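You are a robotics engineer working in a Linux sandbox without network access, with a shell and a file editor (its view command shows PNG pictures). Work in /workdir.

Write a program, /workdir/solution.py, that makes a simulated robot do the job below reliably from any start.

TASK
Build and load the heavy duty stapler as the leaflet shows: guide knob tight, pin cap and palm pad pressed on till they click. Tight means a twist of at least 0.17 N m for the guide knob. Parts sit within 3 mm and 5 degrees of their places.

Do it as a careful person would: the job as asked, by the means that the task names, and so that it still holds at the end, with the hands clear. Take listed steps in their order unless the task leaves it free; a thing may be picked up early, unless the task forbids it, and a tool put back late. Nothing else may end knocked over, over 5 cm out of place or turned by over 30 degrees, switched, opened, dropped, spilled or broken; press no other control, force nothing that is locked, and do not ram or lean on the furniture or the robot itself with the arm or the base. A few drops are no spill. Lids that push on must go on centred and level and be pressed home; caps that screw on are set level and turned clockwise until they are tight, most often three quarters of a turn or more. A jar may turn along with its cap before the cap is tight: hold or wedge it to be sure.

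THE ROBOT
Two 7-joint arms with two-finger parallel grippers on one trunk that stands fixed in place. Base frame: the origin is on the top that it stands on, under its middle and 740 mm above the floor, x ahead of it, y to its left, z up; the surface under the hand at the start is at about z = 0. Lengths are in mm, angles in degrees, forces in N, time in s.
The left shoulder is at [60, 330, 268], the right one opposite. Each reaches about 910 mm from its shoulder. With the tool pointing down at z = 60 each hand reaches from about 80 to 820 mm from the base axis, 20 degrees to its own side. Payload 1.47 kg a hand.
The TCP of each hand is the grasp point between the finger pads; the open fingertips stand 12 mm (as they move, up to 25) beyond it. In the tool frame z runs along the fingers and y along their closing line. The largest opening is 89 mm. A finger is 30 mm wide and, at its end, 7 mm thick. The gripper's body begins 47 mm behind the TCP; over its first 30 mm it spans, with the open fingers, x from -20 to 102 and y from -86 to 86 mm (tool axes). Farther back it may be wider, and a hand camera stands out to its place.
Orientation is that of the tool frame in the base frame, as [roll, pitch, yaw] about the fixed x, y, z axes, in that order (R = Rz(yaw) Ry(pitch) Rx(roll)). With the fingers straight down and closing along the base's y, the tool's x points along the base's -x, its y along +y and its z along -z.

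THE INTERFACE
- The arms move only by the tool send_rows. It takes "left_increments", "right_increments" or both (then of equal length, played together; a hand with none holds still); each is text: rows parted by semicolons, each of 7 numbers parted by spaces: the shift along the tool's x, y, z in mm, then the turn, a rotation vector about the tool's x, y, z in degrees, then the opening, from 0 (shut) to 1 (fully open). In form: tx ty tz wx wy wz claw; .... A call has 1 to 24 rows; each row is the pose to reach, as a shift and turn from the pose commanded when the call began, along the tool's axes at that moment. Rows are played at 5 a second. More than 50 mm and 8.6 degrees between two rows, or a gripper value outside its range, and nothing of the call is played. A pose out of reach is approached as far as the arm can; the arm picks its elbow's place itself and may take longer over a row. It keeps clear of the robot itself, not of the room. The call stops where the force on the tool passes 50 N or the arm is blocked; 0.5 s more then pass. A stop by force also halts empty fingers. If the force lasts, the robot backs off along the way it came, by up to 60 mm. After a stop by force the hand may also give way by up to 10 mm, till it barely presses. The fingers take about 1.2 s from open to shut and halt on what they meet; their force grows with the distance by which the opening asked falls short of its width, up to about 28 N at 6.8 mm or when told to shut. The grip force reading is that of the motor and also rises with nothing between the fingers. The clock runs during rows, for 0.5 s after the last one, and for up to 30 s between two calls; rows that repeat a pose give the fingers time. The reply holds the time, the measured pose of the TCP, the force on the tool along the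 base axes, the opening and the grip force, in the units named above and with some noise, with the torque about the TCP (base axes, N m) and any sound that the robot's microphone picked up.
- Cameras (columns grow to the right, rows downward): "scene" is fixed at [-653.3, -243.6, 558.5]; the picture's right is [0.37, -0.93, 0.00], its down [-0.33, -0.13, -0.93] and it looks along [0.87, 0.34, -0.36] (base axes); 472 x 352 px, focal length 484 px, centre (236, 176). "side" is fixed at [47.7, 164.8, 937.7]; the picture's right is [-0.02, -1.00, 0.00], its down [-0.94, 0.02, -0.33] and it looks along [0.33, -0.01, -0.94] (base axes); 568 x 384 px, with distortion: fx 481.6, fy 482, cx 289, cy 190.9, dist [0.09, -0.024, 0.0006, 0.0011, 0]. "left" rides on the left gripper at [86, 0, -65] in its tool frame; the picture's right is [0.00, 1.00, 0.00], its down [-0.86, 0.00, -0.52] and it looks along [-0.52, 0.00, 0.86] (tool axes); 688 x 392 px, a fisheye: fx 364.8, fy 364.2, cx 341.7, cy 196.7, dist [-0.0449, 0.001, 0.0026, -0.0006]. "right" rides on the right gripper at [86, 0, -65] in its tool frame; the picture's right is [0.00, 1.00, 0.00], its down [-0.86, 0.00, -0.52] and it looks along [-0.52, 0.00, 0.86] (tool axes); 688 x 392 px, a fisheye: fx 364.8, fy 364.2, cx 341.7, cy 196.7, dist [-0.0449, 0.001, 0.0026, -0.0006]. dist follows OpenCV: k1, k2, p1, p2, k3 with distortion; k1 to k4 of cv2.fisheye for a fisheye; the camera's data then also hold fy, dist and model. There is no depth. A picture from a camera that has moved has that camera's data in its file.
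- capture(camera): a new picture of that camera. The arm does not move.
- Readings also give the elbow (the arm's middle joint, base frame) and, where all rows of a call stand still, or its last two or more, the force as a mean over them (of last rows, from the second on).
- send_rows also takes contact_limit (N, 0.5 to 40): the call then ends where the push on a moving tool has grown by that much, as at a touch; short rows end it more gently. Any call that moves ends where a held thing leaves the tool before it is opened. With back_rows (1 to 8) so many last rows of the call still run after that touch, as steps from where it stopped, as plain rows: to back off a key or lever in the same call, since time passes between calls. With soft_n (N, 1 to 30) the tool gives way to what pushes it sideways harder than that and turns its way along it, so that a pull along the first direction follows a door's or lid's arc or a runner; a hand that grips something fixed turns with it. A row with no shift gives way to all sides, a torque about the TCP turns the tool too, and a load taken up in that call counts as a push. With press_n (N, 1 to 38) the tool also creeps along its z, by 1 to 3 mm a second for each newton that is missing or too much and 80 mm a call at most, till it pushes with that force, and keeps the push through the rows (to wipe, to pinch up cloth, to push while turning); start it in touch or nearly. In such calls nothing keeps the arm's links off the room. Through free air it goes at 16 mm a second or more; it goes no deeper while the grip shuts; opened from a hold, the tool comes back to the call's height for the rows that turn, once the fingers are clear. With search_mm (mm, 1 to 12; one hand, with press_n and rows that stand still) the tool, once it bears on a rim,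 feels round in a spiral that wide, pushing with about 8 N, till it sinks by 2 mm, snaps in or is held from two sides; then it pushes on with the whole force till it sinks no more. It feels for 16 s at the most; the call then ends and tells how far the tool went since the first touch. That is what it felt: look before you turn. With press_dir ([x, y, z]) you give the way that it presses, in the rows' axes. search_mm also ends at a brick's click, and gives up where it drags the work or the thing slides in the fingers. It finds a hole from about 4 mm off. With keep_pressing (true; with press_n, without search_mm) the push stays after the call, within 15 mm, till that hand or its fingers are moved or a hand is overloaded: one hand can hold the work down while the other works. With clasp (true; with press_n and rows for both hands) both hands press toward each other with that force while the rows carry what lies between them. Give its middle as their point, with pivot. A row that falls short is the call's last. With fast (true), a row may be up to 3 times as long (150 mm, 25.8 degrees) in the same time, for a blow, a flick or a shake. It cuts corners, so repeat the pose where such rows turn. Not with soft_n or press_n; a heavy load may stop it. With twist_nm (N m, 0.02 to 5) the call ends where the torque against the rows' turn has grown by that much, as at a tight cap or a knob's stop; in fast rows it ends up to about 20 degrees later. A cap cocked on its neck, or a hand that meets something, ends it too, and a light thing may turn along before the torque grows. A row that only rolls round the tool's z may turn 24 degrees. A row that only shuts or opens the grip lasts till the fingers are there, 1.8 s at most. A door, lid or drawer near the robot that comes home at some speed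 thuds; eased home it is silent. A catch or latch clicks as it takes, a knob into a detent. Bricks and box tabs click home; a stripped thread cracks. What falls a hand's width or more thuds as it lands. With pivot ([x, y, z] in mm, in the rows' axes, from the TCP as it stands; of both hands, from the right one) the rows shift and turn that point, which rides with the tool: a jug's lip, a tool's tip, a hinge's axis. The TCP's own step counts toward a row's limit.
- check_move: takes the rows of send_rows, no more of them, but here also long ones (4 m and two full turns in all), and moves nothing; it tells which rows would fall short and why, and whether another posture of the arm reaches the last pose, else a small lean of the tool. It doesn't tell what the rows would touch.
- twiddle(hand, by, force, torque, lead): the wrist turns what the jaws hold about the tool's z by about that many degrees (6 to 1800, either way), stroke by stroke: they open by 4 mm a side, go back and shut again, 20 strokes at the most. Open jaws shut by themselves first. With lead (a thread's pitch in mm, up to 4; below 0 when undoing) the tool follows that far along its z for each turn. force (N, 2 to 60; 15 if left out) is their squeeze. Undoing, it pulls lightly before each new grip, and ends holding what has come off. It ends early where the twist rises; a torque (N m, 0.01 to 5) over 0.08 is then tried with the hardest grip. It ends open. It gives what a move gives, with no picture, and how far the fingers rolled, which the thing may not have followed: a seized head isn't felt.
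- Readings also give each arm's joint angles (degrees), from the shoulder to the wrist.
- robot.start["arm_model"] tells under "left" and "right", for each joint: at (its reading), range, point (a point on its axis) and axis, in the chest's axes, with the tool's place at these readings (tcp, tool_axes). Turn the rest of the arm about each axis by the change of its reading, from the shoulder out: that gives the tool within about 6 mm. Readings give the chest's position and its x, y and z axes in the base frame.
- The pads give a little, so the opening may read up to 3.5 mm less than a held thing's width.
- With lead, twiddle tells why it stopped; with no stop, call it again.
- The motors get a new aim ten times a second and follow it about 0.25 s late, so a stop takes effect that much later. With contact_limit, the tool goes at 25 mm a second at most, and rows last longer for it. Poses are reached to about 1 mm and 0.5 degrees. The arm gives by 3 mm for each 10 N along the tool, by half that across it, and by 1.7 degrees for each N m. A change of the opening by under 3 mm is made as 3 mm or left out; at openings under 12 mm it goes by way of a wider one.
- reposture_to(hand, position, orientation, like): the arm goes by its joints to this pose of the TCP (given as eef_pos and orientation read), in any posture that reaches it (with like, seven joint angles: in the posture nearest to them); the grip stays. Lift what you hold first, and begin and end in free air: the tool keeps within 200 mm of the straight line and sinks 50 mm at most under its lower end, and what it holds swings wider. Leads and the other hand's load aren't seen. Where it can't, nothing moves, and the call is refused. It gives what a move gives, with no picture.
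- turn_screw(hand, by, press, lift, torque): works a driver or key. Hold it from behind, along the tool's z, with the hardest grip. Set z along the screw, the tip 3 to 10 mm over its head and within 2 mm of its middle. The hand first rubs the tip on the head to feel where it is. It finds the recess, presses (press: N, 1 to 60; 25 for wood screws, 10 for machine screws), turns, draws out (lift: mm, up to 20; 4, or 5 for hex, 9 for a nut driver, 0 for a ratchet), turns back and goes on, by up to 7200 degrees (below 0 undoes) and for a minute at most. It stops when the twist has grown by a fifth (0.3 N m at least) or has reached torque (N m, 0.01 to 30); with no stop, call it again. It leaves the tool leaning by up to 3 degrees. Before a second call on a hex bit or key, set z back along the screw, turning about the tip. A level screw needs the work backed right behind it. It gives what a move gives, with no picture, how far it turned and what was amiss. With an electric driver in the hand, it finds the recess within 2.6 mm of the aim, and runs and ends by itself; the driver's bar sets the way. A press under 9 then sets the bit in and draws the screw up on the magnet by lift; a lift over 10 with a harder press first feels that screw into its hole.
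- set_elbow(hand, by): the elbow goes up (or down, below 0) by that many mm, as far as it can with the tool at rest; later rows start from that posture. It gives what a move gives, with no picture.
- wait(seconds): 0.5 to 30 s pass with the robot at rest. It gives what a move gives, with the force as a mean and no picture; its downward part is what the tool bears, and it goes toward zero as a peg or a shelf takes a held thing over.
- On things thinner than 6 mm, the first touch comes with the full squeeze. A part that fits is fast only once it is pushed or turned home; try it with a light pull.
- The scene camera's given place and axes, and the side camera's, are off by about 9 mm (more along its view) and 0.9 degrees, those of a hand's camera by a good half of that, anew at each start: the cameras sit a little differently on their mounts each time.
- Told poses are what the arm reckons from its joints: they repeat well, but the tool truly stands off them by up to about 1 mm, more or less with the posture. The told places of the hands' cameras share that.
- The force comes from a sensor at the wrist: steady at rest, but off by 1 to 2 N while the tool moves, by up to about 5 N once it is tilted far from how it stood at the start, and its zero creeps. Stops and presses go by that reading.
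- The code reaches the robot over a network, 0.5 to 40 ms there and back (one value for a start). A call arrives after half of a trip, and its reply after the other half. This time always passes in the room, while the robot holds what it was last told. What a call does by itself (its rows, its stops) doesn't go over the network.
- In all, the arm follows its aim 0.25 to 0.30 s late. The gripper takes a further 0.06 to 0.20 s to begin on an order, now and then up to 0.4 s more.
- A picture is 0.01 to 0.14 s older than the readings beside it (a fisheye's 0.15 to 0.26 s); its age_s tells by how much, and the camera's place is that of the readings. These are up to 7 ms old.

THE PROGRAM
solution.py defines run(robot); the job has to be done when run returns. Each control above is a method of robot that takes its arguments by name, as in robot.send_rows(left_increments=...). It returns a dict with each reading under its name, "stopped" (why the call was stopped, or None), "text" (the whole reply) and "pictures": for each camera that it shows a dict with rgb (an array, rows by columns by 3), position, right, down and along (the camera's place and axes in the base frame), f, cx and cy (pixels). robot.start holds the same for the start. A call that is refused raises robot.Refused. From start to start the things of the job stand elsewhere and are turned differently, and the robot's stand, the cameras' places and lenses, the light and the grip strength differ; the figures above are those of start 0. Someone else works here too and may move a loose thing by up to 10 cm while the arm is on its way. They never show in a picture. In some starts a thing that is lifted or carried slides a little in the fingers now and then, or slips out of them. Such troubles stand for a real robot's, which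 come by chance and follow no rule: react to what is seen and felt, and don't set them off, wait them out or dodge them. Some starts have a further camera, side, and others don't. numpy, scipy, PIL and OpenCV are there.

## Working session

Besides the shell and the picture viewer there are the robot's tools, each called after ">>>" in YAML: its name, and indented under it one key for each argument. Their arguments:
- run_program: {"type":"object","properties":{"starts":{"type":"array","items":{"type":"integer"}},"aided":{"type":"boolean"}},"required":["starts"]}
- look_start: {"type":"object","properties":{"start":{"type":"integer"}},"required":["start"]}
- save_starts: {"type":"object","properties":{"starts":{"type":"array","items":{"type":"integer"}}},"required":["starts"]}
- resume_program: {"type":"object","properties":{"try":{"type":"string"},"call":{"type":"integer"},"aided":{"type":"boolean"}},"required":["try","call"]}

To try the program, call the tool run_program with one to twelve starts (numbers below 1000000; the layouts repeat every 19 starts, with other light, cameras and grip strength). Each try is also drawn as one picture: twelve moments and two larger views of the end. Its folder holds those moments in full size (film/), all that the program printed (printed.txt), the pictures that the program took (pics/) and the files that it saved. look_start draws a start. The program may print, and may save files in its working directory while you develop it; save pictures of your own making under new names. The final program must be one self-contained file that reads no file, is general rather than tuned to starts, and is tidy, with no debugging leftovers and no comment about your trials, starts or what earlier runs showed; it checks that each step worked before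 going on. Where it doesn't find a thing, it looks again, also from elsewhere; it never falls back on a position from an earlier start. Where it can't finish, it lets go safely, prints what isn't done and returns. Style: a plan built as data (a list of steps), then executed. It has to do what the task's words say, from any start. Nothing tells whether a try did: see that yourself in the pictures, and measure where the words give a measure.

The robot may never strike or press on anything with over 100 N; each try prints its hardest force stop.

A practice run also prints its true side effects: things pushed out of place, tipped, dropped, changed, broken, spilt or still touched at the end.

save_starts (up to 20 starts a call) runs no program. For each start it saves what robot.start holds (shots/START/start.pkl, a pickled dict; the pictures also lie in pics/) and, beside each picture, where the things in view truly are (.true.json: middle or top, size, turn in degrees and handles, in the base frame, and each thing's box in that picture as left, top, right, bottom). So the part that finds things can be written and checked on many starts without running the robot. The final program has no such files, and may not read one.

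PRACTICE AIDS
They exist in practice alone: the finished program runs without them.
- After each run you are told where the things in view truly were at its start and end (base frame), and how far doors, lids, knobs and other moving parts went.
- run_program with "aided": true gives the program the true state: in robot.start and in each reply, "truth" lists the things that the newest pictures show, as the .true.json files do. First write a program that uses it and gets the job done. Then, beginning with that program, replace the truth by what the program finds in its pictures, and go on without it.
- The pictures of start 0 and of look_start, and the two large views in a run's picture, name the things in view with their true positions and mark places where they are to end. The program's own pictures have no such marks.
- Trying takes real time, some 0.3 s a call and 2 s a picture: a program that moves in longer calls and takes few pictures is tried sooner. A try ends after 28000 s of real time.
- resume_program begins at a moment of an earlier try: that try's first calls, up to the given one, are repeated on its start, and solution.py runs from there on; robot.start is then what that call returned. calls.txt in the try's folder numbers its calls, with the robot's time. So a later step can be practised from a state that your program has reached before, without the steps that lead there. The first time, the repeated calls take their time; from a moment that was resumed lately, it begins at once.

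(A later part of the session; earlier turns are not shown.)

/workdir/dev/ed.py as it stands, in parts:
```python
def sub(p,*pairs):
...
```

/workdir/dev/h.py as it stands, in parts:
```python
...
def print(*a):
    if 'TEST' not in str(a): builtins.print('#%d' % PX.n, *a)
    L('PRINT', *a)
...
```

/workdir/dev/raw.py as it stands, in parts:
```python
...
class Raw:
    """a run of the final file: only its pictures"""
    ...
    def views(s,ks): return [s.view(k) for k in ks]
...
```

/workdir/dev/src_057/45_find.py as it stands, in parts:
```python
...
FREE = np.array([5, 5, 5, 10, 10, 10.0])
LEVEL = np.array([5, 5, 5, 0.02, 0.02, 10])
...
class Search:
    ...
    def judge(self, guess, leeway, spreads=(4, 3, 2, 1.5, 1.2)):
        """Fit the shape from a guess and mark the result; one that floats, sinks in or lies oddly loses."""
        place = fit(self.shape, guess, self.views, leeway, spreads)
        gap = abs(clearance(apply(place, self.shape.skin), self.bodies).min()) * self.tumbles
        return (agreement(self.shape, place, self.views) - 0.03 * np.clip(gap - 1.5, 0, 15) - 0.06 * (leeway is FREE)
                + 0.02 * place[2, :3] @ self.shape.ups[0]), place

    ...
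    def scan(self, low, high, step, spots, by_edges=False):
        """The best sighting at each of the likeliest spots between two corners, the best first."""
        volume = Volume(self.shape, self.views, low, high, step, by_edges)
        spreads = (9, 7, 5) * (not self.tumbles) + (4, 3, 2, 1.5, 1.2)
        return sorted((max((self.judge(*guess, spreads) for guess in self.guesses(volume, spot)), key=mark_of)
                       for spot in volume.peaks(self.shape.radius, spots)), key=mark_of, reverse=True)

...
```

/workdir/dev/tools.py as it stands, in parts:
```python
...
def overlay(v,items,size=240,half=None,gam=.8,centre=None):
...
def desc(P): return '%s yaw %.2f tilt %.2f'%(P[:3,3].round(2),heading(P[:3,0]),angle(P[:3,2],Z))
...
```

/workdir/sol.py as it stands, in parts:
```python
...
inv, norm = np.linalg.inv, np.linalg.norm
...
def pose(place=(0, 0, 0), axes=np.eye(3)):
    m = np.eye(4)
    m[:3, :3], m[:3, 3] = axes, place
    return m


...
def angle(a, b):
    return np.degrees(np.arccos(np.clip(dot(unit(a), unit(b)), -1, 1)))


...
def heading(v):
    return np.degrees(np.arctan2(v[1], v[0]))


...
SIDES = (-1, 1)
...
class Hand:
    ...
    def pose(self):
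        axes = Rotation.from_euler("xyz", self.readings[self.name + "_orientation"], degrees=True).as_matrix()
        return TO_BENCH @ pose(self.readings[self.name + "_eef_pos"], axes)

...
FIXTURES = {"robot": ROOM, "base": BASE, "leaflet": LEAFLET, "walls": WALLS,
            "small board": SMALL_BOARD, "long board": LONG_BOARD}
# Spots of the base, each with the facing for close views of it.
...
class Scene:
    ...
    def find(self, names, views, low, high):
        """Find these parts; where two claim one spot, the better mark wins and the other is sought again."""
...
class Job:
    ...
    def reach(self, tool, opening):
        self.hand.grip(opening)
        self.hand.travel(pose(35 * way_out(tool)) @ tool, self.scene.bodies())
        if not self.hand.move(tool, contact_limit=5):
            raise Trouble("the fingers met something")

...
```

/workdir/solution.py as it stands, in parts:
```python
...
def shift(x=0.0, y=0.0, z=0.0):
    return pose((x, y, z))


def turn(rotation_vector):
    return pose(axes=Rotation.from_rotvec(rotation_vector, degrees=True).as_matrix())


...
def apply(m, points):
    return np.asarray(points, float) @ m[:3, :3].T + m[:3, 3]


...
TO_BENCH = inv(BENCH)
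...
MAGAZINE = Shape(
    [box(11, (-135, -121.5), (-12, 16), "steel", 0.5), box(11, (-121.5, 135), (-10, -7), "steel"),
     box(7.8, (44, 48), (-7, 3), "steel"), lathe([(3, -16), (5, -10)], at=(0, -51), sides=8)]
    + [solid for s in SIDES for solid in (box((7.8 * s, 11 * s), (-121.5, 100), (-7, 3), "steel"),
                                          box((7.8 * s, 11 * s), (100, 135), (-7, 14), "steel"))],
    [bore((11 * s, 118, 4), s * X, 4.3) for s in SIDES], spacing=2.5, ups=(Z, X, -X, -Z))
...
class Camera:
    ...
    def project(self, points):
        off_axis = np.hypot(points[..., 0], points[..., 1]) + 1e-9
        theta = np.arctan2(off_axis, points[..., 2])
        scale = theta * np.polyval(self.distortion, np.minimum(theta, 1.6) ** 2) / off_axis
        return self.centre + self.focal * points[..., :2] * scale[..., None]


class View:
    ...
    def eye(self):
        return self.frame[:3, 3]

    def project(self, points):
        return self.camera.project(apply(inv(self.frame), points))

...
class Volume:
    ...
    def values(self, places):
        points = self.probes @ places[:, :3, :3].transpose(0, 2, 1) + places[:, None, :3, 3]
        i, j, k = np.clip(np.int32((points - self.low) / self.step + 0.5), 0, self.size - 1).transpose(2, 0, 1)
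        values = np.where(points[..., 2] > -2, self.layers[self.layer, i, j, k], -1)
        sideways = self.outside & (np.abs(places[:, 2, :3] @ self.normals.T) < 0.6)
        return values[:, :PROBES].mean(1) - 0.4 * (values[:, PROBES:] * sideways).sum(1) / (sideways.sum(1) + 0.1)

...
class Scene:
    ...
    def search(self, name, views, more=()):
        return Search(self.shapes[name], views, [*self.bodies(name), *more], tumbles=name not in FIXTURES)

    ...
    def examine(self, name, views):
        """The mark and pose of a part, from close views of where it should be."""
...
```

View /workdir/pics/mag12.png

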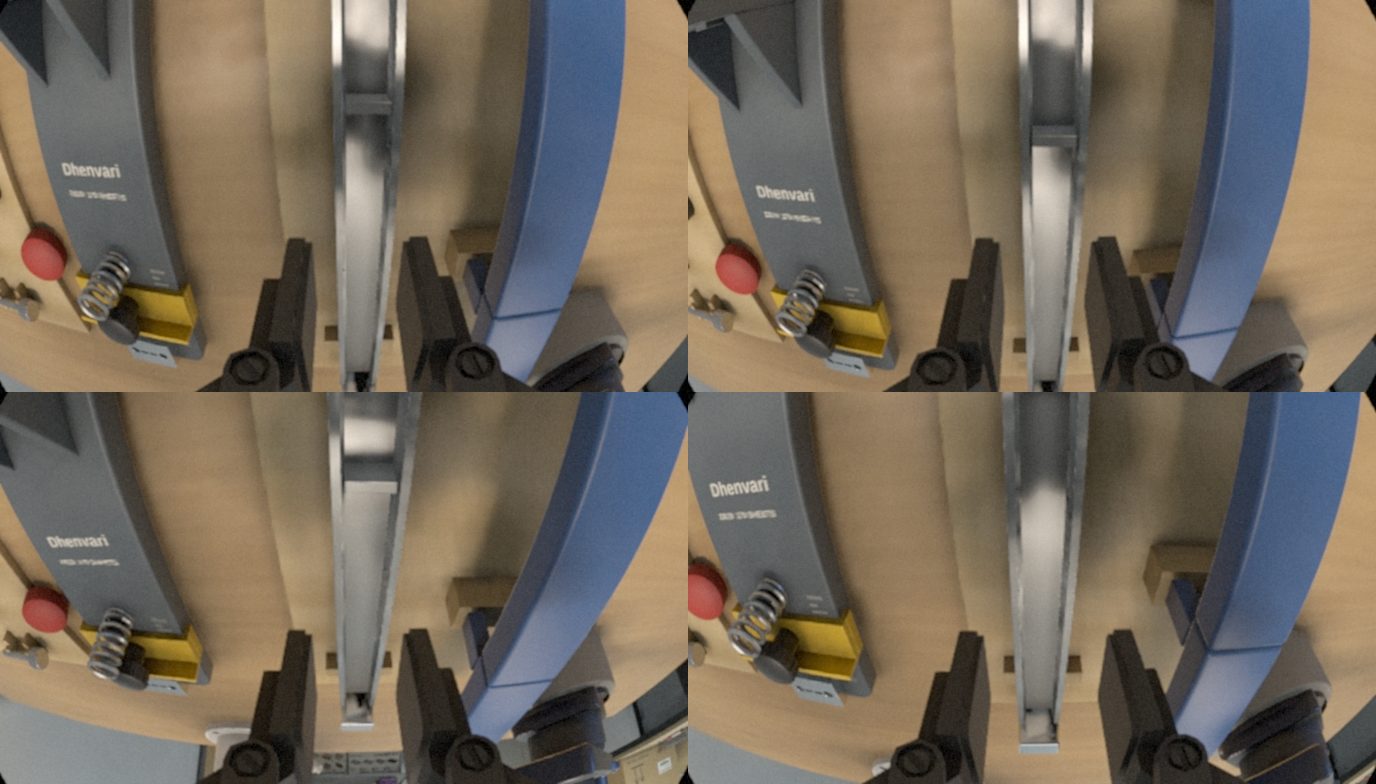

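```bash
cd /workdir && python3 - <<'E'
L=[l.strip() for l in open('runs/057_start763926/calls.txt')]
C=[i for i,l in enumerate(L) if 'capture' in l]
for k in (54,79,132,202): print(k,L[C[k]-2:C[k]+6])
E
cat > dev/probe2.py <<'E'
import numpy as np, pickle
def run(robot):
    c,s=np.cos(np.radians(135)),np.sin(np.radians(135)); R=np.array([[c,-s,0],[s,c,0],[0,0,1]])
    def show(r):
        for h in('left',):
            print(h,(R@r[h+'_eef_pos']).round(1),r[h+'_orientation'],'f',(R@r.get(h+'_mean force',r[h+'_ft_force'])).round(1),'t',(R@r[h+'_torque']).round(2),r[h+'_gripper_width'],r[h+'_joint angles'])
        print(r.get('stopped'),r.get('heard'))
    show(robot.start); print(robot.start['text'][:900])
    show(robot.wait(seconds=1))
    for cam in('left','right','scene','side'):
        try: r=robot.capture(camera=cam)
        except Exception: continue
E
cp dev/probe2.py solution.py
```

```text
54 ['517 740.9 s send_rows', '518 741.9 s wait', '519 741.9 s capture', '520 743.9 s send_rows', '521 745.1 s send_rows', '522 746.6 s send_rows', '523 748.1 s send_rows', '524 750.7 s reposture_to']
79 ['654 932.4 s send_rows', '655 933.4 s wait', '656 933.5 s capture', '657 935.5 s send_rows', '658 936.4 s send_rows', '659 938.0 s send_rows', '660 939.4 s send_rows', '661 941.3 s reposture_to']
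132 ['905 1330.4 s send_rows', '906 1331.5 s wait', '907 1331.5 s capture', '908 1333.4 s send_rows', '909 1334.8 s send_rows', '910 1336.4 s send_rows', '911 1337.8 s send_rows', '912 1340.5 s reposture_to']
202 ['1226 1856.8 s send_rows', '1227 1857.8 s wait', '1228 1857.8 s capture', '1229 1860.2 s send_rows', '1230 1861.6 s send_rows', '1231 1863.6 s send_rows', '1232 1867.2 s send_rows', '1233 1868.2 s wait']
```

>>> resume_program:
  try: "057_start763926"
  call: 520

```text
start 763926: the program ran to its end; ended at 746 s after 5 calls; force stops 0; side effects: hd magazine is still touched; picture: runs/058_start763926/film.png
truly, at the start (base frame, mm): stapler base middle [307.0, 98.0, 42.0], turned -140.0 degrees; anvil middle [467.0, 452.0, 5.0], turned -161.0 degrees; paper guide middle [542.0, 266.0, 21.0], turned -164.0 degrees; return spring middle [469.0, 182.0, 26.0], turned -135.0 degrees; staple magazine middle [208.0, 16.0, 30.0], turned -135.0 degrees; copper staple strip middle [462.0, 124.0, 10.0], turned -48.0 degrees; copper staple strip middle [448.0, 348.0, 18.0], turned 117.0 degrees; sprung pusher middle [410.0, 247.0, 19.0], turned -135.0 degrees; stapler lever middle [161.0, -27.0, 48.0], turned -135.0 degrees; hinge pin middle [348.0, 298.0, 24.0], turned -45.0 degrees; guide knob middle [431.0, 144.0, 20.0], turned -135.0 degrees; pin cap middle [389.0, 187.0, 16.0], turned -135.0 degrees; palm pad middle [327.0, 200.0, 13.0], turned 135.0 degrees; stapler leaflet middle [490.0, -107.0, 133.0], turned -137.0 degrees; small parts board middle [424.0, 262.0, 13.0], turned -135.0 degrees; long parts board middle [187.0, -4.0, 13.0], turned -135.0 degrees
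truly, at the end (base frame, mm): stapler base middle [307.0, 98.0, 42.0], turned -140.0 degrees; anvil middle [227.0, 193.0, 23.0], turned -139.0 degrees; paper guide middle [257.0, 158.0, 23.0], turned -140.0 degrees; return spring middle [275.0, 137.0, 36.0], turned -175.0 degrees; staple magazine middle [208.0, 15.0, 30.0], turned -135.0 degrees; copper staple strip middle [462.0, 124.0, 10.0], turned -48.0 degrees; copper staple strip middle [448.0, 348.0, 18.0], turned 117.0 degrees; sprung pusher middle [410.0, 247.0, 19.0], turned -135.0 degrees; stapler lever middle [161.0, -27.0, 48.0], turned -135.0 degrees; hinge pin middle [348.0, 298.0, 24.0], turned -45.0 degrees; guide knob middle [257.0, 158.0, 35.0], turned -136.0 degrees; pin cap middle [389.0, 187.0, 16.0], turned -135.0 degrees; palm pad middle [327.0, 200.0, 13.0], turned 135.0 degrees; long parts board middle [187.0, -4.0, 13.0], turned -135.0 degrees; stapler leaflet middle [490.0, -107.0, 133.0], turned -137.0 degrees; small parts board middle [424.0, 262.0, 13.0], turned -135.0 degrees
left [-162.6  135.1   58. ] [179.6, 0.3, -44.8] f [0.6 0.3 2.3] t [-0.05  0.08  0.  ] 26.8 [59.6, -3.9, 4.5, 154.2, 1.5, 29.8, 18.0]
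stopped in row 2 (left hand): the force on the tool changed by as much as was asked; the commanded pose now lies on the row's line, as far along as the tool got None
time_s: 743.9
left_eef_pos: [210.5, 19.5, 58.0]
left_orientation: [179.6, 0.3, -44.8]
left_ft_force: [-0.2, -0.6, 2.3]
left_torque: [0.09, -0.02, 0.0]
left_gripper_width: 26.8
left_gripper_force: 0.1
left_joint angles: [59.6, -3.9, 4.5, 154.2, 1.5, 29.8, 18.0]
left_elbow: [73.0, 300.0, 564.0]
right_eef_pos: [179.9, -239.9, 539.9]
right_orientation: [-180.0, 0.1, 179.8]
right_ft_force: [0.9, -0.4, -1.2]
right_torque: [0.07, 0.12, 0.0]
right_gripper_width: 88.7
right_gripper_force: 0.0
right_joint angles: [38.7, -41.8, -0.5, 95.5, -0.5, 126.3, -141.8]
right_elbow: [-62.0, -428.1, 521.0]
left joints allow a turn about the tool's z of: [190.0, -160.0]
chest position: [0.1, 0.1, 268.2]
chest axes: [[1.0, 0.0, 0.0], [0.0, 1.0, 0.0], [0.0, 0.0, 1.0]]
stopped in row 2 (left hand): the force on the tool changed by as much as was asked; the commanded pose now lies on the row's line, as far along a
left [-162.5  135.1   58. ] [179.7, 0.2, -44.8] f [0.3 0.3 1.8] t [-0.06  0.08  0.01] 26.8 [59.6, -3.9, 4.5, 154.2, 1.4, 29.8, 18.1]
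None None
```

```bash
cd /workdir && cp dev/solution_057.py solution.py && cat src/45_find.py | sed -n '1,150p'; dev/py <<'E'
from raw import *
R=Raw('057_763926'); sc=R.sc
V=R.views(range(48,54))
for v in V: print(v.eye.round(0))
T=TO_BENCH@shift(208,16,30)@turn(-135*Z)
sc.places['long board']=TO_BENCH@shift(187,-4,0)@turn(-135*Z); sc.places['lever']=TO_BENCH@shift(161,-27,48)@turn(-135*Z)
sc.places['magazine']=T
m,P=sc.examine('magazine',V); print(m,desc(P),desc(T))
s=sc.search('magazine',V)
for dx in (-4,-2,0,2):
    for lw in (LEVEL,FREE):
        m,Q=s.judge(shift(dx)@T,lw); print(dx,'%.2f'%m,desc(Q))
ims=[overlay(v,[(MAGAZINE,P),(MAGAZINE,T)],size=460,half=70,centre=v.project(apply(T,(0,-60 if k<3 else 60,0)))) for k,v in enumerate(V)]
cv2.imwrite('/workdir/pics/mag12b.png',np.vstack([np.hstack(ims[:3]),np.hstack(ims[3:])])[...,::-1])
E
```

```text
# ---------------------------------------------------------------- finding things

FREE = np.array([5, 5, 5, 10, 10, 10.0])
LEVEL = np.array([5, 5, 5, 0.02, 0.02, 10])
SURFACES = (0.0, 8.0, 18.0)
PROBES = 80


def mark_of(sighting):
    return sighting[0]


def agreement(shape, place, views):
    """A mark of about 1 for a good match: are the shape's edges seen, and its paints in its outline but not round it?

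    In front of something of like paint, the edges count for the paint too.  Stripes must show where they are due.
    """
    edges, inside, outside = np.array([0, shape.radius / 2]), np.array([0, 0, 10.0]), np.array([0, 10.0])
    stripes = []
    points, normals = shape.faces[shape.probes, :3], shape.faces[shape.probes, 3:]
    halo, paints = points + (4 + shape.radius / 15) * normals, shape.paints[shape.probes]
    for view in views:
        matches = view.match_edges(shape, place, 1.2)
        if matches:
            weights = matches.lengths * np.where(matches.contour, 1, 0.3)
            edges += weights @ (matches.strengths * np.exp(-0.5 * matches.offsets ** 2)), weights.sum()
        eye = apply(inv(place), view.eye)
        sight = unit(eye - points)
        facing = dot(normals, sight)
        mirrors_table = (paints == "steel") & ((2 * facing[:, None] * normals - sight) @ place[2, :3] < 0)
        shown = (facing > 0.1) & ~mirrors_table & ~shape.hides(points, eye)
        beside = ~shape.hides(2 * halo - eye, eye, 2.0)
        in_sight = view.sees(apply(place, points))[0]
        for paint in set(paints):
            k = shown & (paints == paint)
            votes, told = view.votes(apply(place, points[k]), paint)
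            inside += np.array([votes, in_sight[k] & ~told, np.where(in_sight[k], 1, 0.15)]) @ facing[k]
            votes, told = view.votes(apply(place, halo[beside & (paints == paint)]), paint)
            outside += np.maximum(votes, 0).sum(), told.sum()
        if len(shape.stripes):
            stripes += list(view.stripes(shape, place))
    edges = edges[0] / edges[1]
    if len(stripes) > 5:
        edges = min(edges + 0.7 * np.mean(stripes), 0.1 + 3 * np.mean(stripes))
    agreement.last = np.array([edges, inside[0] / inside[2], outside[0] / outside[1]])  # DEV
    return edges + (0.5 * inside[0] + 0.8 * edges * inside[1]) / inside[2] - 0.7 * outside[0] / outside[1]


class Volume:
    """A box of voxels, each holding how far the views agree that it has one of the shape's paints."""

    def __init__(self, shape, views, low, high, step, by_edges=False):
        self.low, self.step = np.asarray(low, float), step
        axes = [np.arange(a, b, step) for a, b in zip(low, high)]
        self.size, points = np.array([len(a) for a in axes]), grid(*axes)
        paints = list(dict.fromkeys(shape.paints[shape.probes]))
        self.layers = []
        for paint in paints:
            total, count = sum(np.array(view.votes(points, paint, by_edges)) for view in views)
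            self.layers.append(ndimage.gaussian_filter(((total - 0.5) / (count + 1)).reshape(self.size), 0.7))
        self.layers = np.array(self.layers)
        k = shape.probes[np.linspace(0, len(shape.probes) - 1, PROBES).astype(int)]
        halo = shape.faces[k, :3] + 14 * shape.faces[k, 3:]
        self.outside, self.normals = shape.distance(halo) > 10, shape.faces[k, 3:]
        self.probes = np.vstack([shape.faces[k, :3], halo])
        self.layer = np.array([paints.index(p) for p in shape.paints[np.r_[k, k]]])

    def peaks(self, radius, count):
        """The middles of the most marked blobs of about that radius."""
        sigma = np.clip(radius / 4, 3, 10) / self.step
        smooth = ndimage.gaussian_filter(np.maximum(self.layers[0] + 0.4, 0), (sigma, sigma, min(sigma, 1)))
        smooth -= 0.7 * ndimage.uniform_filter(smooth, (round(12 * sigma), round(12 * sigma), 1))
        top = smooth.max(2)
        spots = np.argwhere(top == ndimage.maximum_filter(top, round(4 * sigma) + 1))
        heights = top[tuple(spots.T)]
        spots = spots[np.argsort(-heights)[:min(count, max(1, np.sum(heights > 0.3 * heights.max())))]]
        return self.low + self.step * np.c_[spots, smooth.argmax(2)[tuple(spots.T)]]

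    def values(self, places):
        points = self.probes @ places[:, :3, :3].transpose(0, 2, 1) + places[:, None, :3, 3]
        i, j, k = np.clip(np.int32((points - self.low) / self.step + 0.5), 0, self.size - 1).transpose(2, 0, 1)
        values = np.where(points[..., 2] > -2, self.layers[self.layer, i, j, k], -1)
        sideways = self.outside & (np.abs(places[:, 2, :3] @ self.normals.T) < 0.6)
        return values[:, :PROBES].mean(1) - 0.4 * (values[:, PROBES:] * sideways).sum(1) / (sideways.sum(1) + 0.1)

    def climb(self, places, strides, chance):
        """Let each pose wander uphill in ever smaller steps; gives the poses and their values."""
        values = self.values(places)
        for scale in np.geomspace(1, 0.08, 70):
            steps, trials = chance.normal(size=(len(places), 6)) * strides * scale, places.copy()
            trials[:, :3, 3] += steps[:, :3]
            trials[:, :3, :3] = Rotation.from_rotvec(steps[:, 3:], degrees=True).as_matrix() @ places[:, :3, :3]
            new = self.values(trials)
            places, values = np.where((new > values)[:, None, None], trials, places), np.maximum(new, values)
        return places, values


def mix_ups(shape):
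    """Changes of pose in a shape's own frame: turned over, moved along or about an axis, swung about an end."""
    strides = np.diag(np.r_[np.clip((shape.high - shape.low) / 10, 2.5, 4), [min(12, 300 / shape.radius)] * 3])
    changes = [nudged(np.eye(4), k * stride) for k in (1, -1, 2.5, -2.5) for stride in strides]
    flips = [turn(180 * axis) for axis in (X, Y, Z)]
    if shape.long:
        waist = shape.skin[np.abs(shape.skin[:, 1]) < 15, 2]
        flips += [shift(z=waist.min() + waist.max()) @ flip for flip in flips[:2]]
        changes += [shift(y=s * y) @ flip for flip in HALF_TURNS for y in range(8, 25, 4) for s in SIDES]
        changes += [shift(y=end) @ turn(a * axis) @ shift(y=-end)
                    for end in (-120, 120) for axis in (X, Z) for a in (2, -2, 5, -5)]
    return [*flips, *changes, *flips]


class Search:
    """The search for one shape in some views, among known bodies.  A sighting is a (mark, pose) pair."""

    def __init__(self, shape, views, bodies, tumbles=True):
        self.shape, self.bodies, self.tumbles = shape, bodies, tumbles
        self.views = [view.among(bodies) for view in views]
        self.chance = np.random.default_rng(0)

    def judge(self, guess, leeway, spreads=(4, 3, 2, 1.5, 1.2)):
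        """Fit the shape from a guess and mark the result; one that floats, sinks in or lies oddly loses."""
        place = fit(self.shape, guess, self.views, leeway, spreads)
        gap = abs(clearance(apply(place, self.shape.skin), self.bodies).min()) * self.tumbles
        return (agreement(self.shape, place, self.views) - 0.03 * np.clip(gap - 1.5, 0, 15) - 0.06 * (leeway is FREE)
                + 0.02 * place[2, :3] @ self.shape.ups[0]), place

    def guesses(self, volume, spot):
        """Likely poses round a spot, each with the leeway that it has."""
        shape, found = self.shape, []
        around = np.arange(-120, 121, 8) if shape.long else [-10, 0, 10]
        near = spot * (1, 1, 0) + grid(around, around, [1])
        floors = [z for z in SURFACES if np.any(np.abs(clearance(near + z * Z, self.bodies) - 1) < 1.5)]
        lies = [(swing(up, Z), z - (shape.corners @ up).min())
                for up in shape.ups for z in (floors if self.tumbles else [0])]
        for lie, height in lies + [(swing(shape.ups[0], Z), None), (None, None)] * self.tumbles:
            if lie is None:
                places = np.array([pose(spot, axes) for axes in Rotation.random(48, self.chance).as_matrix()])
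            else:
                places = np.array([pose(spot) @ turn(a * Z) @ lie for a in range(0, 360, 15)])
            if height is not None:
                places[:, 2, 3] = height
            strides = np.r_[1, 1, height is None, lie is None, lie is None, 1] * np.repeat([shape.radius / 5, 20], 3)
            places, values = volume.climb(places, strides, self.chance)
            kept = []
            for k in np.argsort(-values):
                if len(kept) < (4 if lie is None else 2) and not any(
                        np.all(np.less(shape.apart(places[k], places[j]), (shape.radius / 4, 22))) for j in kept):
                    kept.append(k)
            found += [(values[k], places[k], FREE if lie is None else LEVEL) for k in kept]
        best = max(value for value, _, leeway in found if leeway is LEVEL)
[-239.  149.  170.]
[-174.  209.  190.]
[-239.  270.  170.]
[-238.   -2.  171.]
[-239.  120.  171.]
[-284.   59.  146.]
1.006497908999679 [-158.17  136.26   29.61] yaw 0.06 tilt 0.01 [-158.39  135.76   30.  ] yaw -0.00 tilt 0.00
-4 0.68 [-161.52  135.84   29.88] yaw 0.13 tilt 0.00
-4 0.63 [-161.44  135.77   29.77] yaw 0.23 tilt 0.41
-2 0.68 [-161.12  136.     29.57] yaw -0.04 tilt 0.00
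-2 0.63 [-161.14  135.93   29.6 ] yaw 0.04 tilt 0.45
0 1.00 [-158.21  136.13   29.67] yaw 0.06 tilt 0.01
0 0.95 [-158.2   135.88   29.67] yaw 0.17 tilt 0.42
2 1.00 [-158.02  136.21   29.51] yaw 0.03 tilt 0.00
2 0.94 [-158.01  136.01   29.51] yaw 0.14 tilt 0.56
```

View /workdir/pics/mag12b.png

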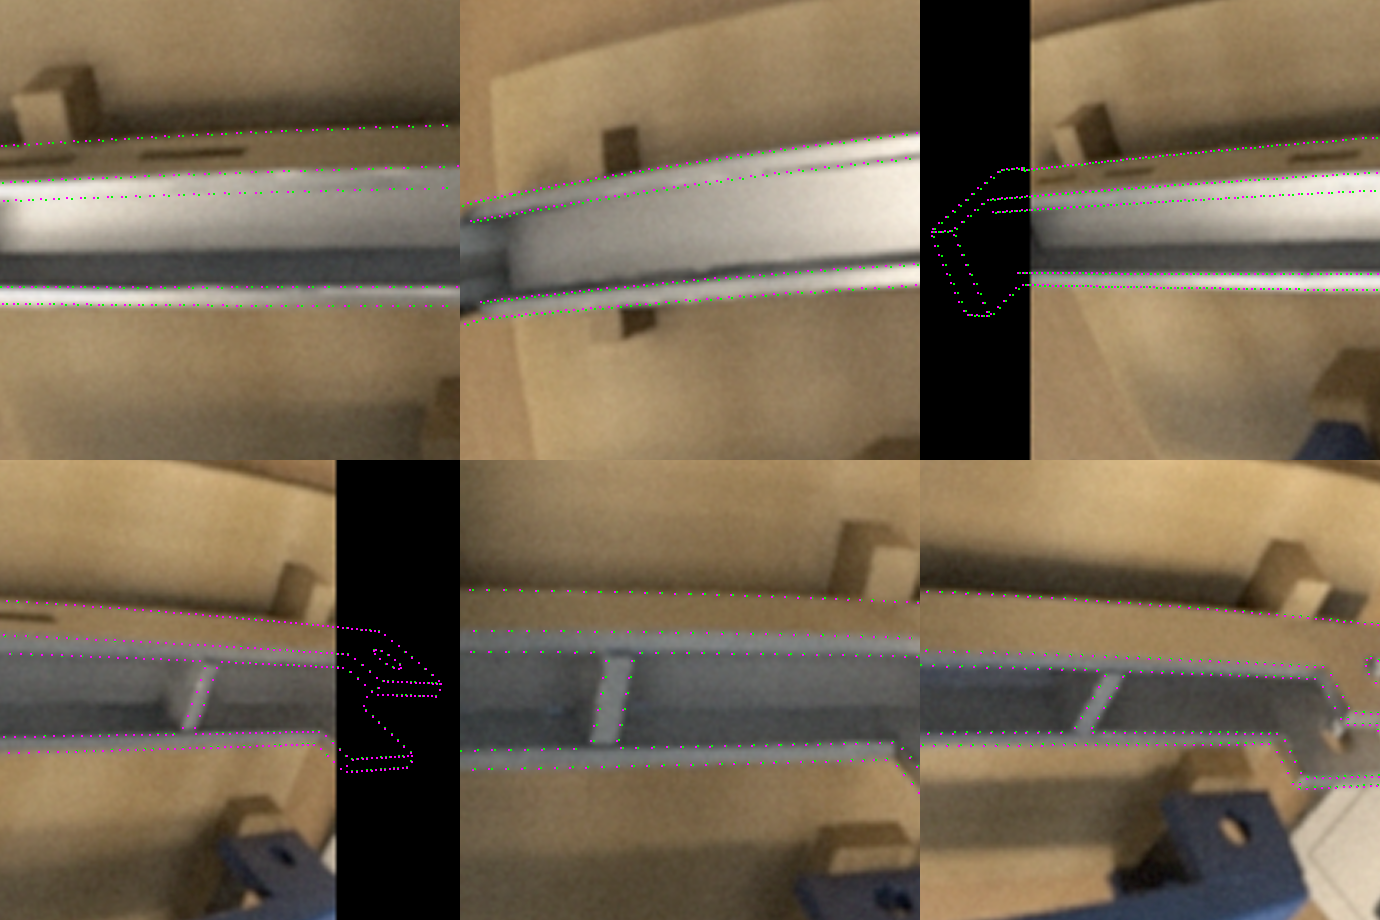

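```bash
cd /workdir && sed -n '150,218p' src/45_find.py; cat > dev/mag.py <<'E'
from raw import *
def resurvey(R):
    sc=R.sc; views=R.views(range(8)); low,high=(-800,-170,2),(-20,400,45)
    for name in ("small board","long board"):
        board=max(sc.search(name,views).scan(low,high,6,4),key=mark_of)[1]
        sc.places[name]=pose(board[:3,3]*(1,1,0))@turn(((heading(board[:,0])+90)%180-90)*Z)
    sc.find(['magazine','lever'],views,low,np.add(high,40*Z))
def d2(P): return desc(P)+' up %s'%P[2,:3].round(1)
E
dev/py <<'E'
from mag import *
R=Raw('057_763926'); sc=R.sc; resurvey(R)
for n in ('long board','magazine','lever'): print(n,d2(sc.places[n]))
V=R.views(range(48,54))
t=time.time(); m,P=sc.examine('magazine',V); print(m,d2(P),time.time()-t)
s=sc.search('magazine',V); mid=sc.places['magazine'][:3,3]; reach=np.array([1,1,0])*MAGAZINE.radius+(20,20,30)
for m,Q in s.scan(np.maximum(mid-reach,(-1e4,-1e4,1)),mid+reach,max(2,reach[0]/40),1,by_edges=True): print('%.2f'%m,d2(Q))
E
```

```text
        best = max(value for value, _, leeway in found if leeway is LEVEL)
        return [(place, leeway) for value, place, leeway in found if value > best - 0.3]

    def scan(self, low, high, step, spots, by_edges=False):
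        """The best sighting at each of the likeliest spots between two corners, the best first."""
        volume = Volume(self.shape, self.views, low, high, step, by_edges)
        spreads = (9, 7, 5) * (not self.tumbles) + (4, 3, 2, 1.5, 1.2)
        return sorted((max((self.judge(*guess, spreads) for guess in self.guesses(volume, spot)), key=mark_of)
                       for spot in volume.peaks(self.shape.radius, spots)), key=mark_of, reverse=True)

    def every_way_round(self, spot):
        """Sightings at a spot for each way to lie and each heading: a squat shape's blob tells little of these."""
        return [self.judge(pose(spot) @ turn(a * Z) @ swing(up, Z), LEVEL)
                for up in self.shape.ups for a in range(0, 360, 360 if abs(up[2]) == 1 else 20)]

    def polish(self, sighting):
        """Try to better a sighting by trying the poses that it could be mistaken for."""
        shape, best = self.shape, sighting
        for change in mix_ups(shape):
            guess = best[1] @ change
            ups = (guess[:3, :3] @ shape.twins[:, :3, :3] @ shape.ups.T).transpose(0, 2, 1).reshape(-1, 3)
            levelling = turn_of(swing(ups[np.argmax(ups[:, 2])], Z))
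            if norm(levelling) < 15:
                best = max(best, self.judge(nudged(guess, np.r_[0, 0, 0, levelling]), LEVEL), key=mark_of)
            if norm(levelling) > 1.5:
                best = max(best, self.judge(guess, FREE), key=mark_of)
        return best if best[0] < sighting[0] + 0.04 else self.polish(best)


def find_leaflet(views, bodies, base):
    """The pose of the leaflet, which stands behind the stapler's base."""
    views = [view.among(bodies) for view in views]
    volume = Volume(LEAFLET, views, base[:3, 3] + (-450, 80, 2), base[:3, 3] + (450, 330, 8), 5)
    places = np.array([base @ shift(x, y) @ turn(a * Z)
                       for x, y, a in grid(range(-200, 201, 10), range(230, 350, 5), range(-16, 17, 2))])
    return fit(LEAFLET, places[np.argmax(volume.values(places))], views, (1, 1, 0.02, 0.002, 0.002, 1), (9, 7, 5, 3, 2))


def find_corner(views, bodies):
    """The pose of the room's corner: the walls stand where the table ends, to the left and behind."""
    views, corner = [view.among(bodies) for view in views], np.zeros(3)
    reach = np.arange(0, 400, 5)
    for start, way in (((-720, 150, 0), -X), ((-760, 350, 0), Y)):
        points = start + grid(reach, range(-90, 91, 10)) @ np.array([way, np.cross(Z, way)])
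        grey = sum(view.votes(points, "grey")[0] for view in views).reshape(len(reach), -1).sum(1)
        corner += (way @ start + reach[np.argmin(np.cumsum(grey))]) * way
    return pose(corner)


def find_in_fingers(shape, place, view):
    """The mark and pose of a held part that was at that pose and may have slid or swung between the pads.

    One view tells little of a swing, so that needs strong signs unless a long part's weight can bring it about.
    """
    across, up = view.tool[:3, 1], way_out(view.tool)
    skin = apply(place, shape.skin)
    gaps = view.fingers.distance(apply(inv(view.tool), skin))
    pivot = pose(skin[gaps < gaps.min() + 1].mean(0), np.c_[np.cross(across, up), across, up])
    sightings, doubt = [], 0.01 if shape.long and abs(across[2]) < 0.5 else 0.35
    for drop, swung in grid([0, -1.5, 2, 4, 6, 9], [0, -5, 5, -11, 11, -18, 18, -27, 27]):
        moved = pivot @ shift(z=-drop) @ turn(swung * Y)
        for cost, leeway in ((0, (0.1, 0.1, 5, 0.1, 0.1, 0.1)), (doubt, (0.1, 0.1, 5, 0.1, 10, 0.1)),
                             (doubt + 0.08, (5, 0.1, 5, 0.1, 10, 3))):
            if cost or not swung:
                found = fit(shape, moved @ inv(pivot) @ place, [view], leeway, pivot=moved)
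                cost += np.dot(apart(place, found), (0.004, 0.003)) + 0.05 * max((found - place)[2, 3] - 1, 0)
                sightings.append((agreement(shape, found, [view]) - cost, found))
    return max(sightings, key=mark_of)

long board [-129.74  135.57    0.  ] yaw 0.14 tilt 0.00 up [0. 0. 1.]
magazine [-158.41  136.46   29.72] yaw -0.14 tilt 0.00 up [-0.  0.  1.]
lever [-94.24 133.52  47.51] yaw 0.08 tilt 0.00 up [ 0. -0.  1.]
1.0063740090669675 [-158.17  136.27   29.6 ] yaw 0.06 tilt 0.01 up [0. 0. 1.] 15.993684530258179
0.58 [-154.28  134.75   25.63] yaw 0.56 tilt 0.00 up [-0. -0.  1.]
```

```bash
cd /workdir && dev/py <<'E'
from mag import *
R=Raw('057_763926'); sc=R.sc; resurvey(R); T=sc.places['magazine']
V=R.views(range(48,54))
for a in (90,-90):
    sc.places['magazine']=T@turn(a*Y)
    t=time.time(); m,P=sc.examine('magazine',V); print(a,m,d2(P),time.time()-t)
    print('  survey mark',[(round(m,2),d2(Q)) for m,Q in [sc.search('magazine',R.views(range(8))).judge(p,LEVEL) for p in (P,T)]])
E
```

```text
90 0.7162025885847095 [-158.97  136.89   30.28] yaw -133.03 tilt 90.00 up [-1. -0. -0.] 11.404942035675049
  survey mark [(np.float64(0.73), '[-160.08  135.49   31.47] yaw -127.89 tilt 90.00 up [-1. -0. -0.]'), (np.float64(0.86), '[-158.36  136.2    29.64] yaw -0.13 tilt 0.00 up [-0.  0.  1.]')]
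-90 1.006375776003513 [-158.17  136.27   29.6 ] yaw 0.06 tilt 0.01 up [0. 0. 1.] 24.138513326644897
  survey mark [(np.float64(0.86), '[-158.35  136.2    29.63] yaw -0.12 tilt 0.01 up [0. 0. 1.]'), (np.float64(0.86), '[-158.36  136.2    29.64] yaw -0.13 tilt 0.00 up [-0.  0.  1.]')]
```

```bash
cd /workdir && cat dev/ed.py && cd dev && python3 - <<'E'
from ed import *
sub('45',("""        flips += [shift(z=waist.min() + waist.max()) @ flip for flip in flips[:2]]
""","""        flips += [shift(z=waist.min() + waist.max()) @ flip for flip in flips[:2]]
        flips += [shift(z=z) @ turn(90 * s * Y) @ shift(z=-z) for z in (0, waist.mean()) for s in SIDES]
"""))
E
cd .. && cat src/*.py > sol.py && (dev/py <<'E' > /tmp/a.txt &
from mag import *
R=Raw('057_763926'); sc=R.sc; resurvey(R); T=sc.places['magazine']
V=R.views(range(48,54))
for a in (90,-90,180):
  for b in (0,180):
    sc.places['magazine']=T@turn(b*Z)@turn(a*Y)
    t=time.time(); m,P=sc.examine('magazine',V); print(a,b,m,d2(P),time.time()-t,flush=True)
E
dev/py <<'E'
from mag import *
R=Raw('057_616274'); b=R.sc.places['base']
for k,(c,t) in enumerate(zip(R.calls,R.tools)):
    q=inv(b)@t
    if 600<c<1200: print(k,c,q[:3,3].round(0),'l%.0f'%angle(t[:3,2],-Z),'h%.0f'%heading(q[:3,0]),end=' | ')
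E
wait); sleep 60; echo; cat /tmp/a.txt
```

```text
def sub(p,*pairs):
    import glob; p=glob.glob('/workdir/src/%s*'%p)[0] if '/' not in p else p
    s=open(p).read()
    for x in pairs:
        if len(x)==2:
            a,b=x; assert s.count(a)==1,(p,a,s.count(a)); s=s.replace(a,b)
        else:
            a,e,b=x; assert s.count(a)==1,(p,a,s.count(a)); i=s.index(a); j=s.index(e,i) if e else len(s); s=s[:i]+b+s[j:]
    open(p,'w').write(s)
58 614 [ 10.  15. 131.] l0 h176 | 59 620 [ 57.  72. 128.] l15 h176 | 60 623 [ 17. 135. 130.] l0 h176 | 61 629 [ 57. -78. 129.] l15 h176 | 62 635 [ 18. -16. 130.] l0 h176 | 63 641 [-12. -74. 142.] l20 h176 | 64 645 [-227.  -68.   84.] l0 h176 | 65 651 [-180.  -12.   82.] l15 h176 | 66 654 [-219.   51.   84.] l0 h176 | 67 661 [-237.   -9.   79.] l0 h86 | 68 667 [  0. -94. 129.] l0 h90 | 69 681 [  57. -100.  131.] l15 h176 | 70 687 [ 18. -37. 133.] l0 h176 | 71 693 [-11. -95. 144.] l20 h176 | 72 699 [-281.  -80.   83.] l0 h176 | 73 705 [-235.  -23.   82.] l15 h176 | 74 708 [-274.   39.   83.] l0 h176 | 75 713 [-291.  -20.   79.] l0 h167 | 76 719 [  0. -49. 128.] l0 h90 | 77 732 [  10. -111.  132.] l0 h176 | 78 738 [ 57. -54. 131.] l15 h176 | 79 744 [ 18.   8. 132.] l0 h176 | 80 751 [-175.  -73.   85.] l0 h176 | 81 757 [-128.  -15.   83.] l15 h176 | 82 763 [-167.   47.   84.] l0 h176 | 83 770 [-189.  -33.   80.] l3 h87 | 84 776 [  1. -11. 127.] l0 h90 | 85 781 [  0. -12. 116.] l1 h90 | 86 791 [ -0. -15. 107.] l1 h90 | 87 864 [-175.  -73.   94.] l0 h176 | 88 870 [-129.  -16.   92.] l15 h176 | 89 873 [-166.   47.   93.] l0 h176 | 90 880 [-46.  32. 112.] l0 h116 | 91 886 [ -7.  -1. 140.] l0 h176 | 92 892 [ 53.  67. 142.] l15 h176 | 93 896 [ 53. -72. 141.] l15 h176 | 94 902 [  2.   3. 140.] l0 h176 | 95 908 [-36. -67. 146.] l20 h176 | 96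 913 [-56. -68. 110.] l15 h-4 | 97 919 [  7.  -0. 140.] l0 h-4 | 98 925 [ 37. -74. 147.] l20 h-4 | 99 931 [  7. 141. 140.] l0 h-4 | 100 935 [-53.  72. 143.] l15 h-4 | 101 938 [ -2.  -4. 139.] l0 h-4 | 102 944 [-201. -103.  254.] l20 h176 | 103 948 [-138.   63.  249.] l25 h176 | 104 951 [ 11. -48. 260.] l15 h176 | 105 955 [ 24. -25. 264.] l12 h86 | 106 959 [-177.  -37.  260.] l15 h86 | 107 963 [-155. -147.  260.] l15 h11 | 108 968 [ 31. -52. 266.] l10 h-4 | 109 973 [  10. -101.  133.] l0 h176 | 110 979 [ 56. -43. 131.] l15 h176 | 111 985 [ 18.  19. 133.] l0 h176 | 112 988 [ -8.   0. 140.] l0 h176 | 113 994 [ 53.  68. 143.] l15 h177 | 114 1000 [  3. 144. 140.] l0 h176 | 115 1006 [ 54. -72. 142.] l15 h176 | 116 1012 [  2.   3. 140.] l0 h177 | 117 1018 [-37. -66. 146.] l20 h176 | 118 1024 [-56. -68. 110.] l15 h-4 | 119 1030 [  8.  -0. 140.] l0 h-4 | 120 1036 [ 37. -74. 147.] l20 h-4 | 121 1042 [  6. 141. 141.] l0 h-4 | 122 1045 [-53.  72. 143.] l15 h-4 | 123 1048 [ -1.  -3. 140.] l0 h-3 | 124 1054 [  10. -100.  133.] l0 h177 | 125 1061 [ 56. -43. 131.] l15 h176 | 126 1067 [ 18.  20. 133.] l0 h176 | 127 1074 [ -0. -41. 129.] l0 h90 | 128 1080 [  0. -51. 129.] l0 h90 | 129 1093 [  10. -113.  133.] l0 h176 | 130 1099 [ 56. -57. 132.] l15 h176 | 131 1105 [ 18.   7. 133.] l0 h176 | 132 1111 [-174.  -71.   85.] l0 h176 | 133 1117 [-128.  -14.   83.] l15 h176 | 134 1124 [-167.   49.   85.] l0 h176 | 135 1131 [-185.  -28.   79.] l0 h86 | 136 1137 [ -0.  -8. 128.] l1 h90 | 137 1150 [ 11. -55. 133.] l0 h176 | 138 1156 [ 57.   3. 131.] l15 h176 | 139 1162 [ 18.  66. 133.] l0 h177 | 140 1165 [ -8.  -0. 139.] l1 h176 | 141 1171 [ 53.  67. 143.] l15 h176 | 142 1177 [  3. 143. 139.] l0 h176 | 143 1184 [ 53. -72. 142.] l15 h176 | 144 1190 [  3.   3. 139.] l0 h176 | 145 1196 [-36. -66. 146.]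 l20 h176 | 
90 0 1.0062896987924732 [-158.17  136.28   29.61] yaw 0.06 tilt 0.01 up [0. 0. 1.] 24.856908082962036
90 180 1.006375776003513 [-158.17  136.27   29.6 ] yaw 0.06 tilt 0.01 up [0. 0. 1.] 27.408997774124146
-90 0 1.006375776003513 [-158.17  136.27   29.6 ] yaw 0.06 tilt 0.01 up [0. 0. 1.] 25.762458324432373
-90 180 1.0062974166464445 [-158.17  136.28   29.61] yaw 0.06 tilt 0.01 up [0. 0. 1.] 25.340579748153687
180 0 1.006375776003513 [-158.17  136.27   29.6 ] yaw 0.06 tilt 0.01 up [0. 0. 1.] 25.26452660560608
180 180 1.006375776003513 [-158.17  136.27   29.6 ] yaw 0.06 tilt 0.01 up [0. 0. 1.] 27.043399572372437
```

```bash
cd /workdir && dev/py <<'E'
from mag import *
R=Raw('057_616274')
ks=[76,78,83,84,85,86,94,110,127]
def c(k):
    im=R.rgb(k)[60:392,160:530] ; im=cv2.resize(im,None,fx=1.25,fy=1.25); im=(255*(im/255)**.7).astype(np.uint8); cv2.putText(im,str(k),(5,20),0,.7,(0,255,0),2); return im
I=[c(k) for k in ks]
cv2.imwrite('/workdir/pics/p616.png',np.vstack([np.hstack(I[i:i+3]) for i in (0,3,6)])[...,::-1])
E
```

```text
(no output)
```

View /workdir/pics/p616.png

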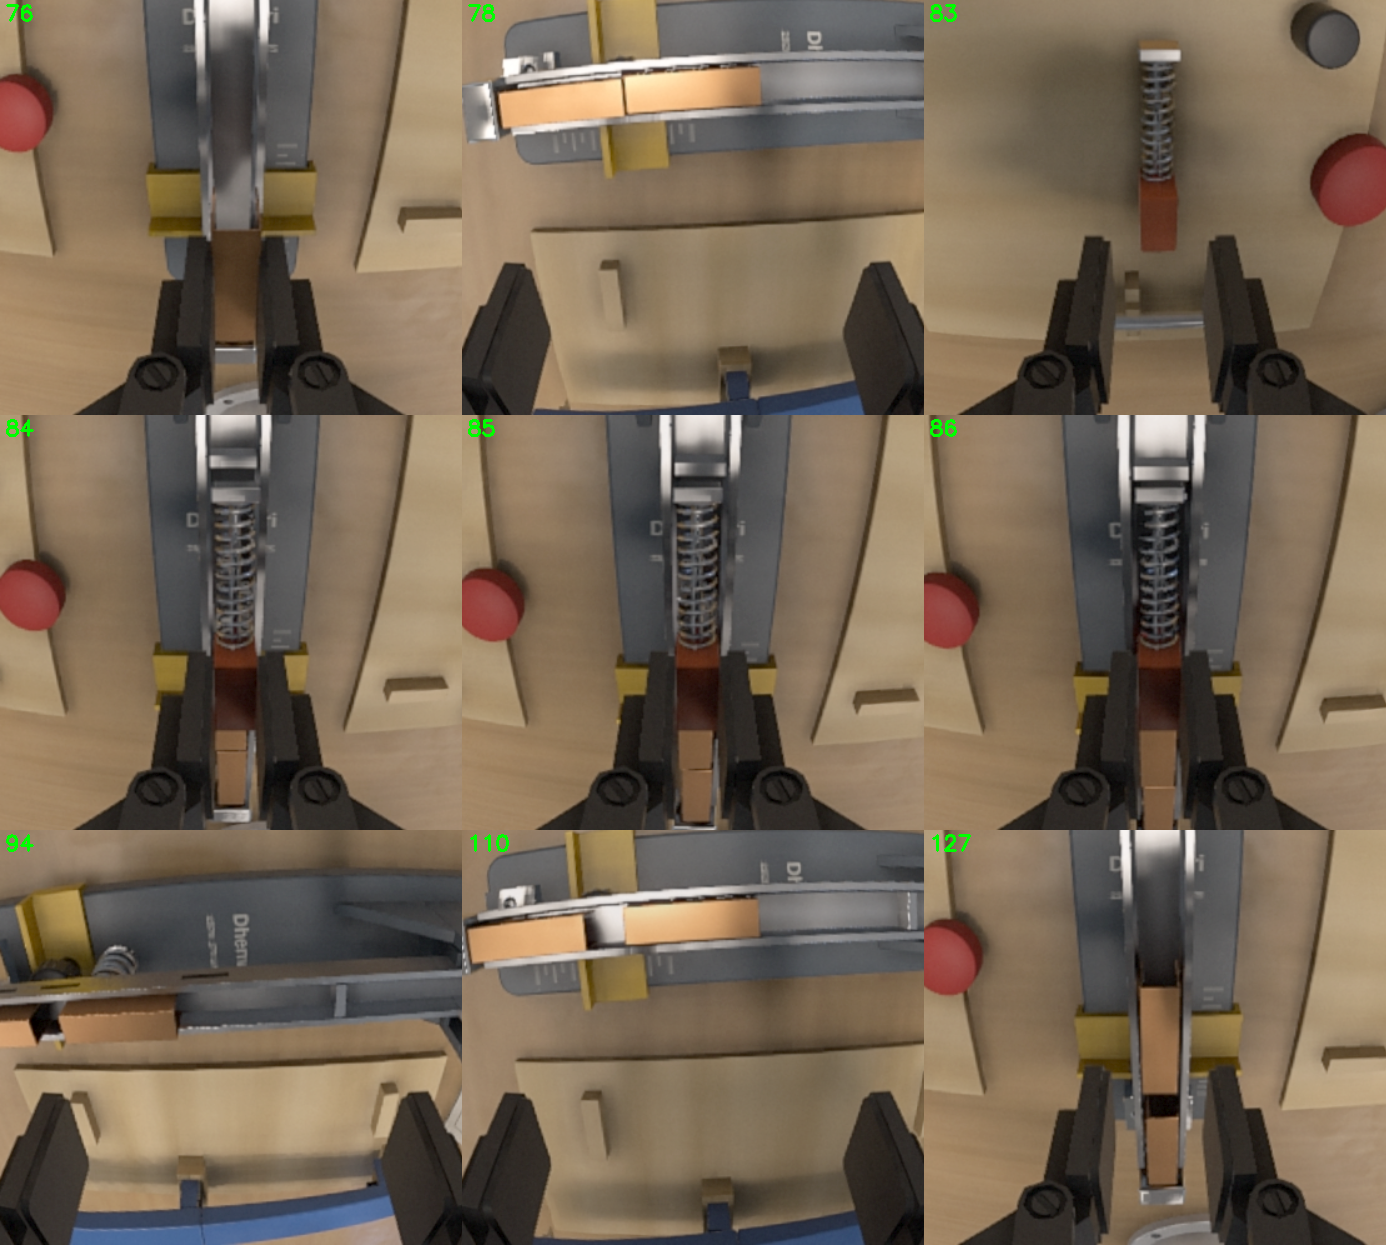

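```bash
cd /workdir && python3 - <<'E'
L=[l.strip() for l in open('runs/057_start616274/calls.txt')]
C=[i for i,l in enumerate(L) if 'capture' in l]
print(L[C[83]:C[87]])
E
cat > dev/probe2.py <<'E'
import numpy as np, pickle
def run(robot):
    c,s=np.cos(np.radians(135)),np.sin(np.radians(135)); R=np.array([[c,-s,0],[s,c,0],[0,0,1]])
    def show(r):
        for h in('left',):
            print(h,(R@r[h+'_eef_pos']).round(1),r[h+'_orientation'],'f',(R@r.get(h+'_mean force',r[h+'_ft_force'])).round(1),'t',(R@r[h+'_torque']).round(2),r[h+'_gripper_width'],r[h+'_joint angles'])
        print(r.get('stopped'),r.get('heard'))
    show(robot.start)
    show(robot.wait(seconds=1)); T={}
    for cam in('left','right','scene','side'):
        try: r=robot.capture(camera=cam)
        except Exception: continue
        for t in r.get('truth') or []: T[t['name'],tuple(t['centre'])]=t
    for t in T.values(): print(t['name'],(R@t['centre']).round(1),t['yaw'],t['tilt'])
E
cp dev/probe2.py solution.py
```

```text
['716 1038.7 s capture', '717 1041.2 s send_rows', '718 1042.3 s send_rows', '719 1044.3 s send_rows', '720 1049.0 s send_rows', '721 1050.0 s wait', '722 1050.0 s capture', '723 1051.9 s send_rows', '724 1053.0 s wait', '725 1055.3 s send_rows', '726 1056.3 s wait', '727 1056.4 s capture', '728 1058.4 s send_rows', '729 1059.6 s send_rows', '730 1060.8 s send_rows', '731 1062.1 s send_rows', '732 1063.5 s send_rows', '733 1065.3 s send_rows', '734 1066.6 s send_rows', '735 1067.6 s wait', '736 1067.7 s capture', '737 1069.5 s send_rows', '738 1070.6 s send_rows', '739 1071.8 s send_rows', '740 1073.0 s send_rows', '741 1074.2 s send_rows', '742 1075.3 s send_rows', '743 1076.5 s send_rows', '744 1077.7 s send_rows', '745 1078.8 s send_rows', '746 1080.2 s send_rows', '747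 1081.5 s send_rows', '748 1082.6 s send_rows', '749 1083.8 s send_rows', '750 1085.1 s send_rows', '751 1086.3 s send_rows', '752 1087.7 s send_rows', '753 1089.0 s send_rows', '754 1090.2 s send_rows', '755 1091.6 s send_rows', '756 1092.9 s send_rows', '757 1094.1 s send_rows', '758 1095.5 s send_rows', '759 1096.8 s send_rows', '760 1097.9 s send_rows', '761 1099.3 s send_rows', '762 1100.7 s send_rows', '763 1101.8 s send_rows', '764 1103.4 s send_rows', '765 1104.9 s send_rows', '766 1106.1 s send_rows', '767 1107.4 s send_rows', '768 1109.0 s send_rows', '769 1110.1 s send_rows', '770 1111.5 s send_rows', '771 1112.8 s send_rows', '772 1114.0 s send_rows', '773 1115.4 s send_rows', '774 1116.8 s send_rows', '775 1118.0 s send_rows', '776 1119.4 s send_rows', '777 1120.8 s send_rows', '778 1122.0 s send_rows', '779 1123.4 s send_rows', '780 1124.7 s send_rows', '781 1125.9 s send_rows', '782 1127.3 s send_rows', '783 1128.6 s send_rows', '784 1129.7 s send_rows', '785 1131.1 s send_rows', '786 1132.5 s send_rows', '787 1133.7 s send_rows', '788 1135.1 s send_rows', '789 1136.6 s send_rows', '790 1137.7 s send_rows', '791 1139.1 s send_rows', '792 1140.6 s send_rows', '793 1141.8 s send_rows', '794 1143.8 s send_rows', '795 1148.0 s send_rows', '796 1149.1 s wait', '797 1151.0 s send_rows', '798 1152.0 s send_rows', '799 1153.8 s send_rows', '800 1154.8 s send_rows', '801 1156.4 s send_rows', '802 1157.6 s send_rows', '803 1160.2 s reposture_to', '804 1161.2 s wait', '805 1162.8 s send_rows', '806 1164.5 s send_rows', '807 1165.6 s wait']
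```

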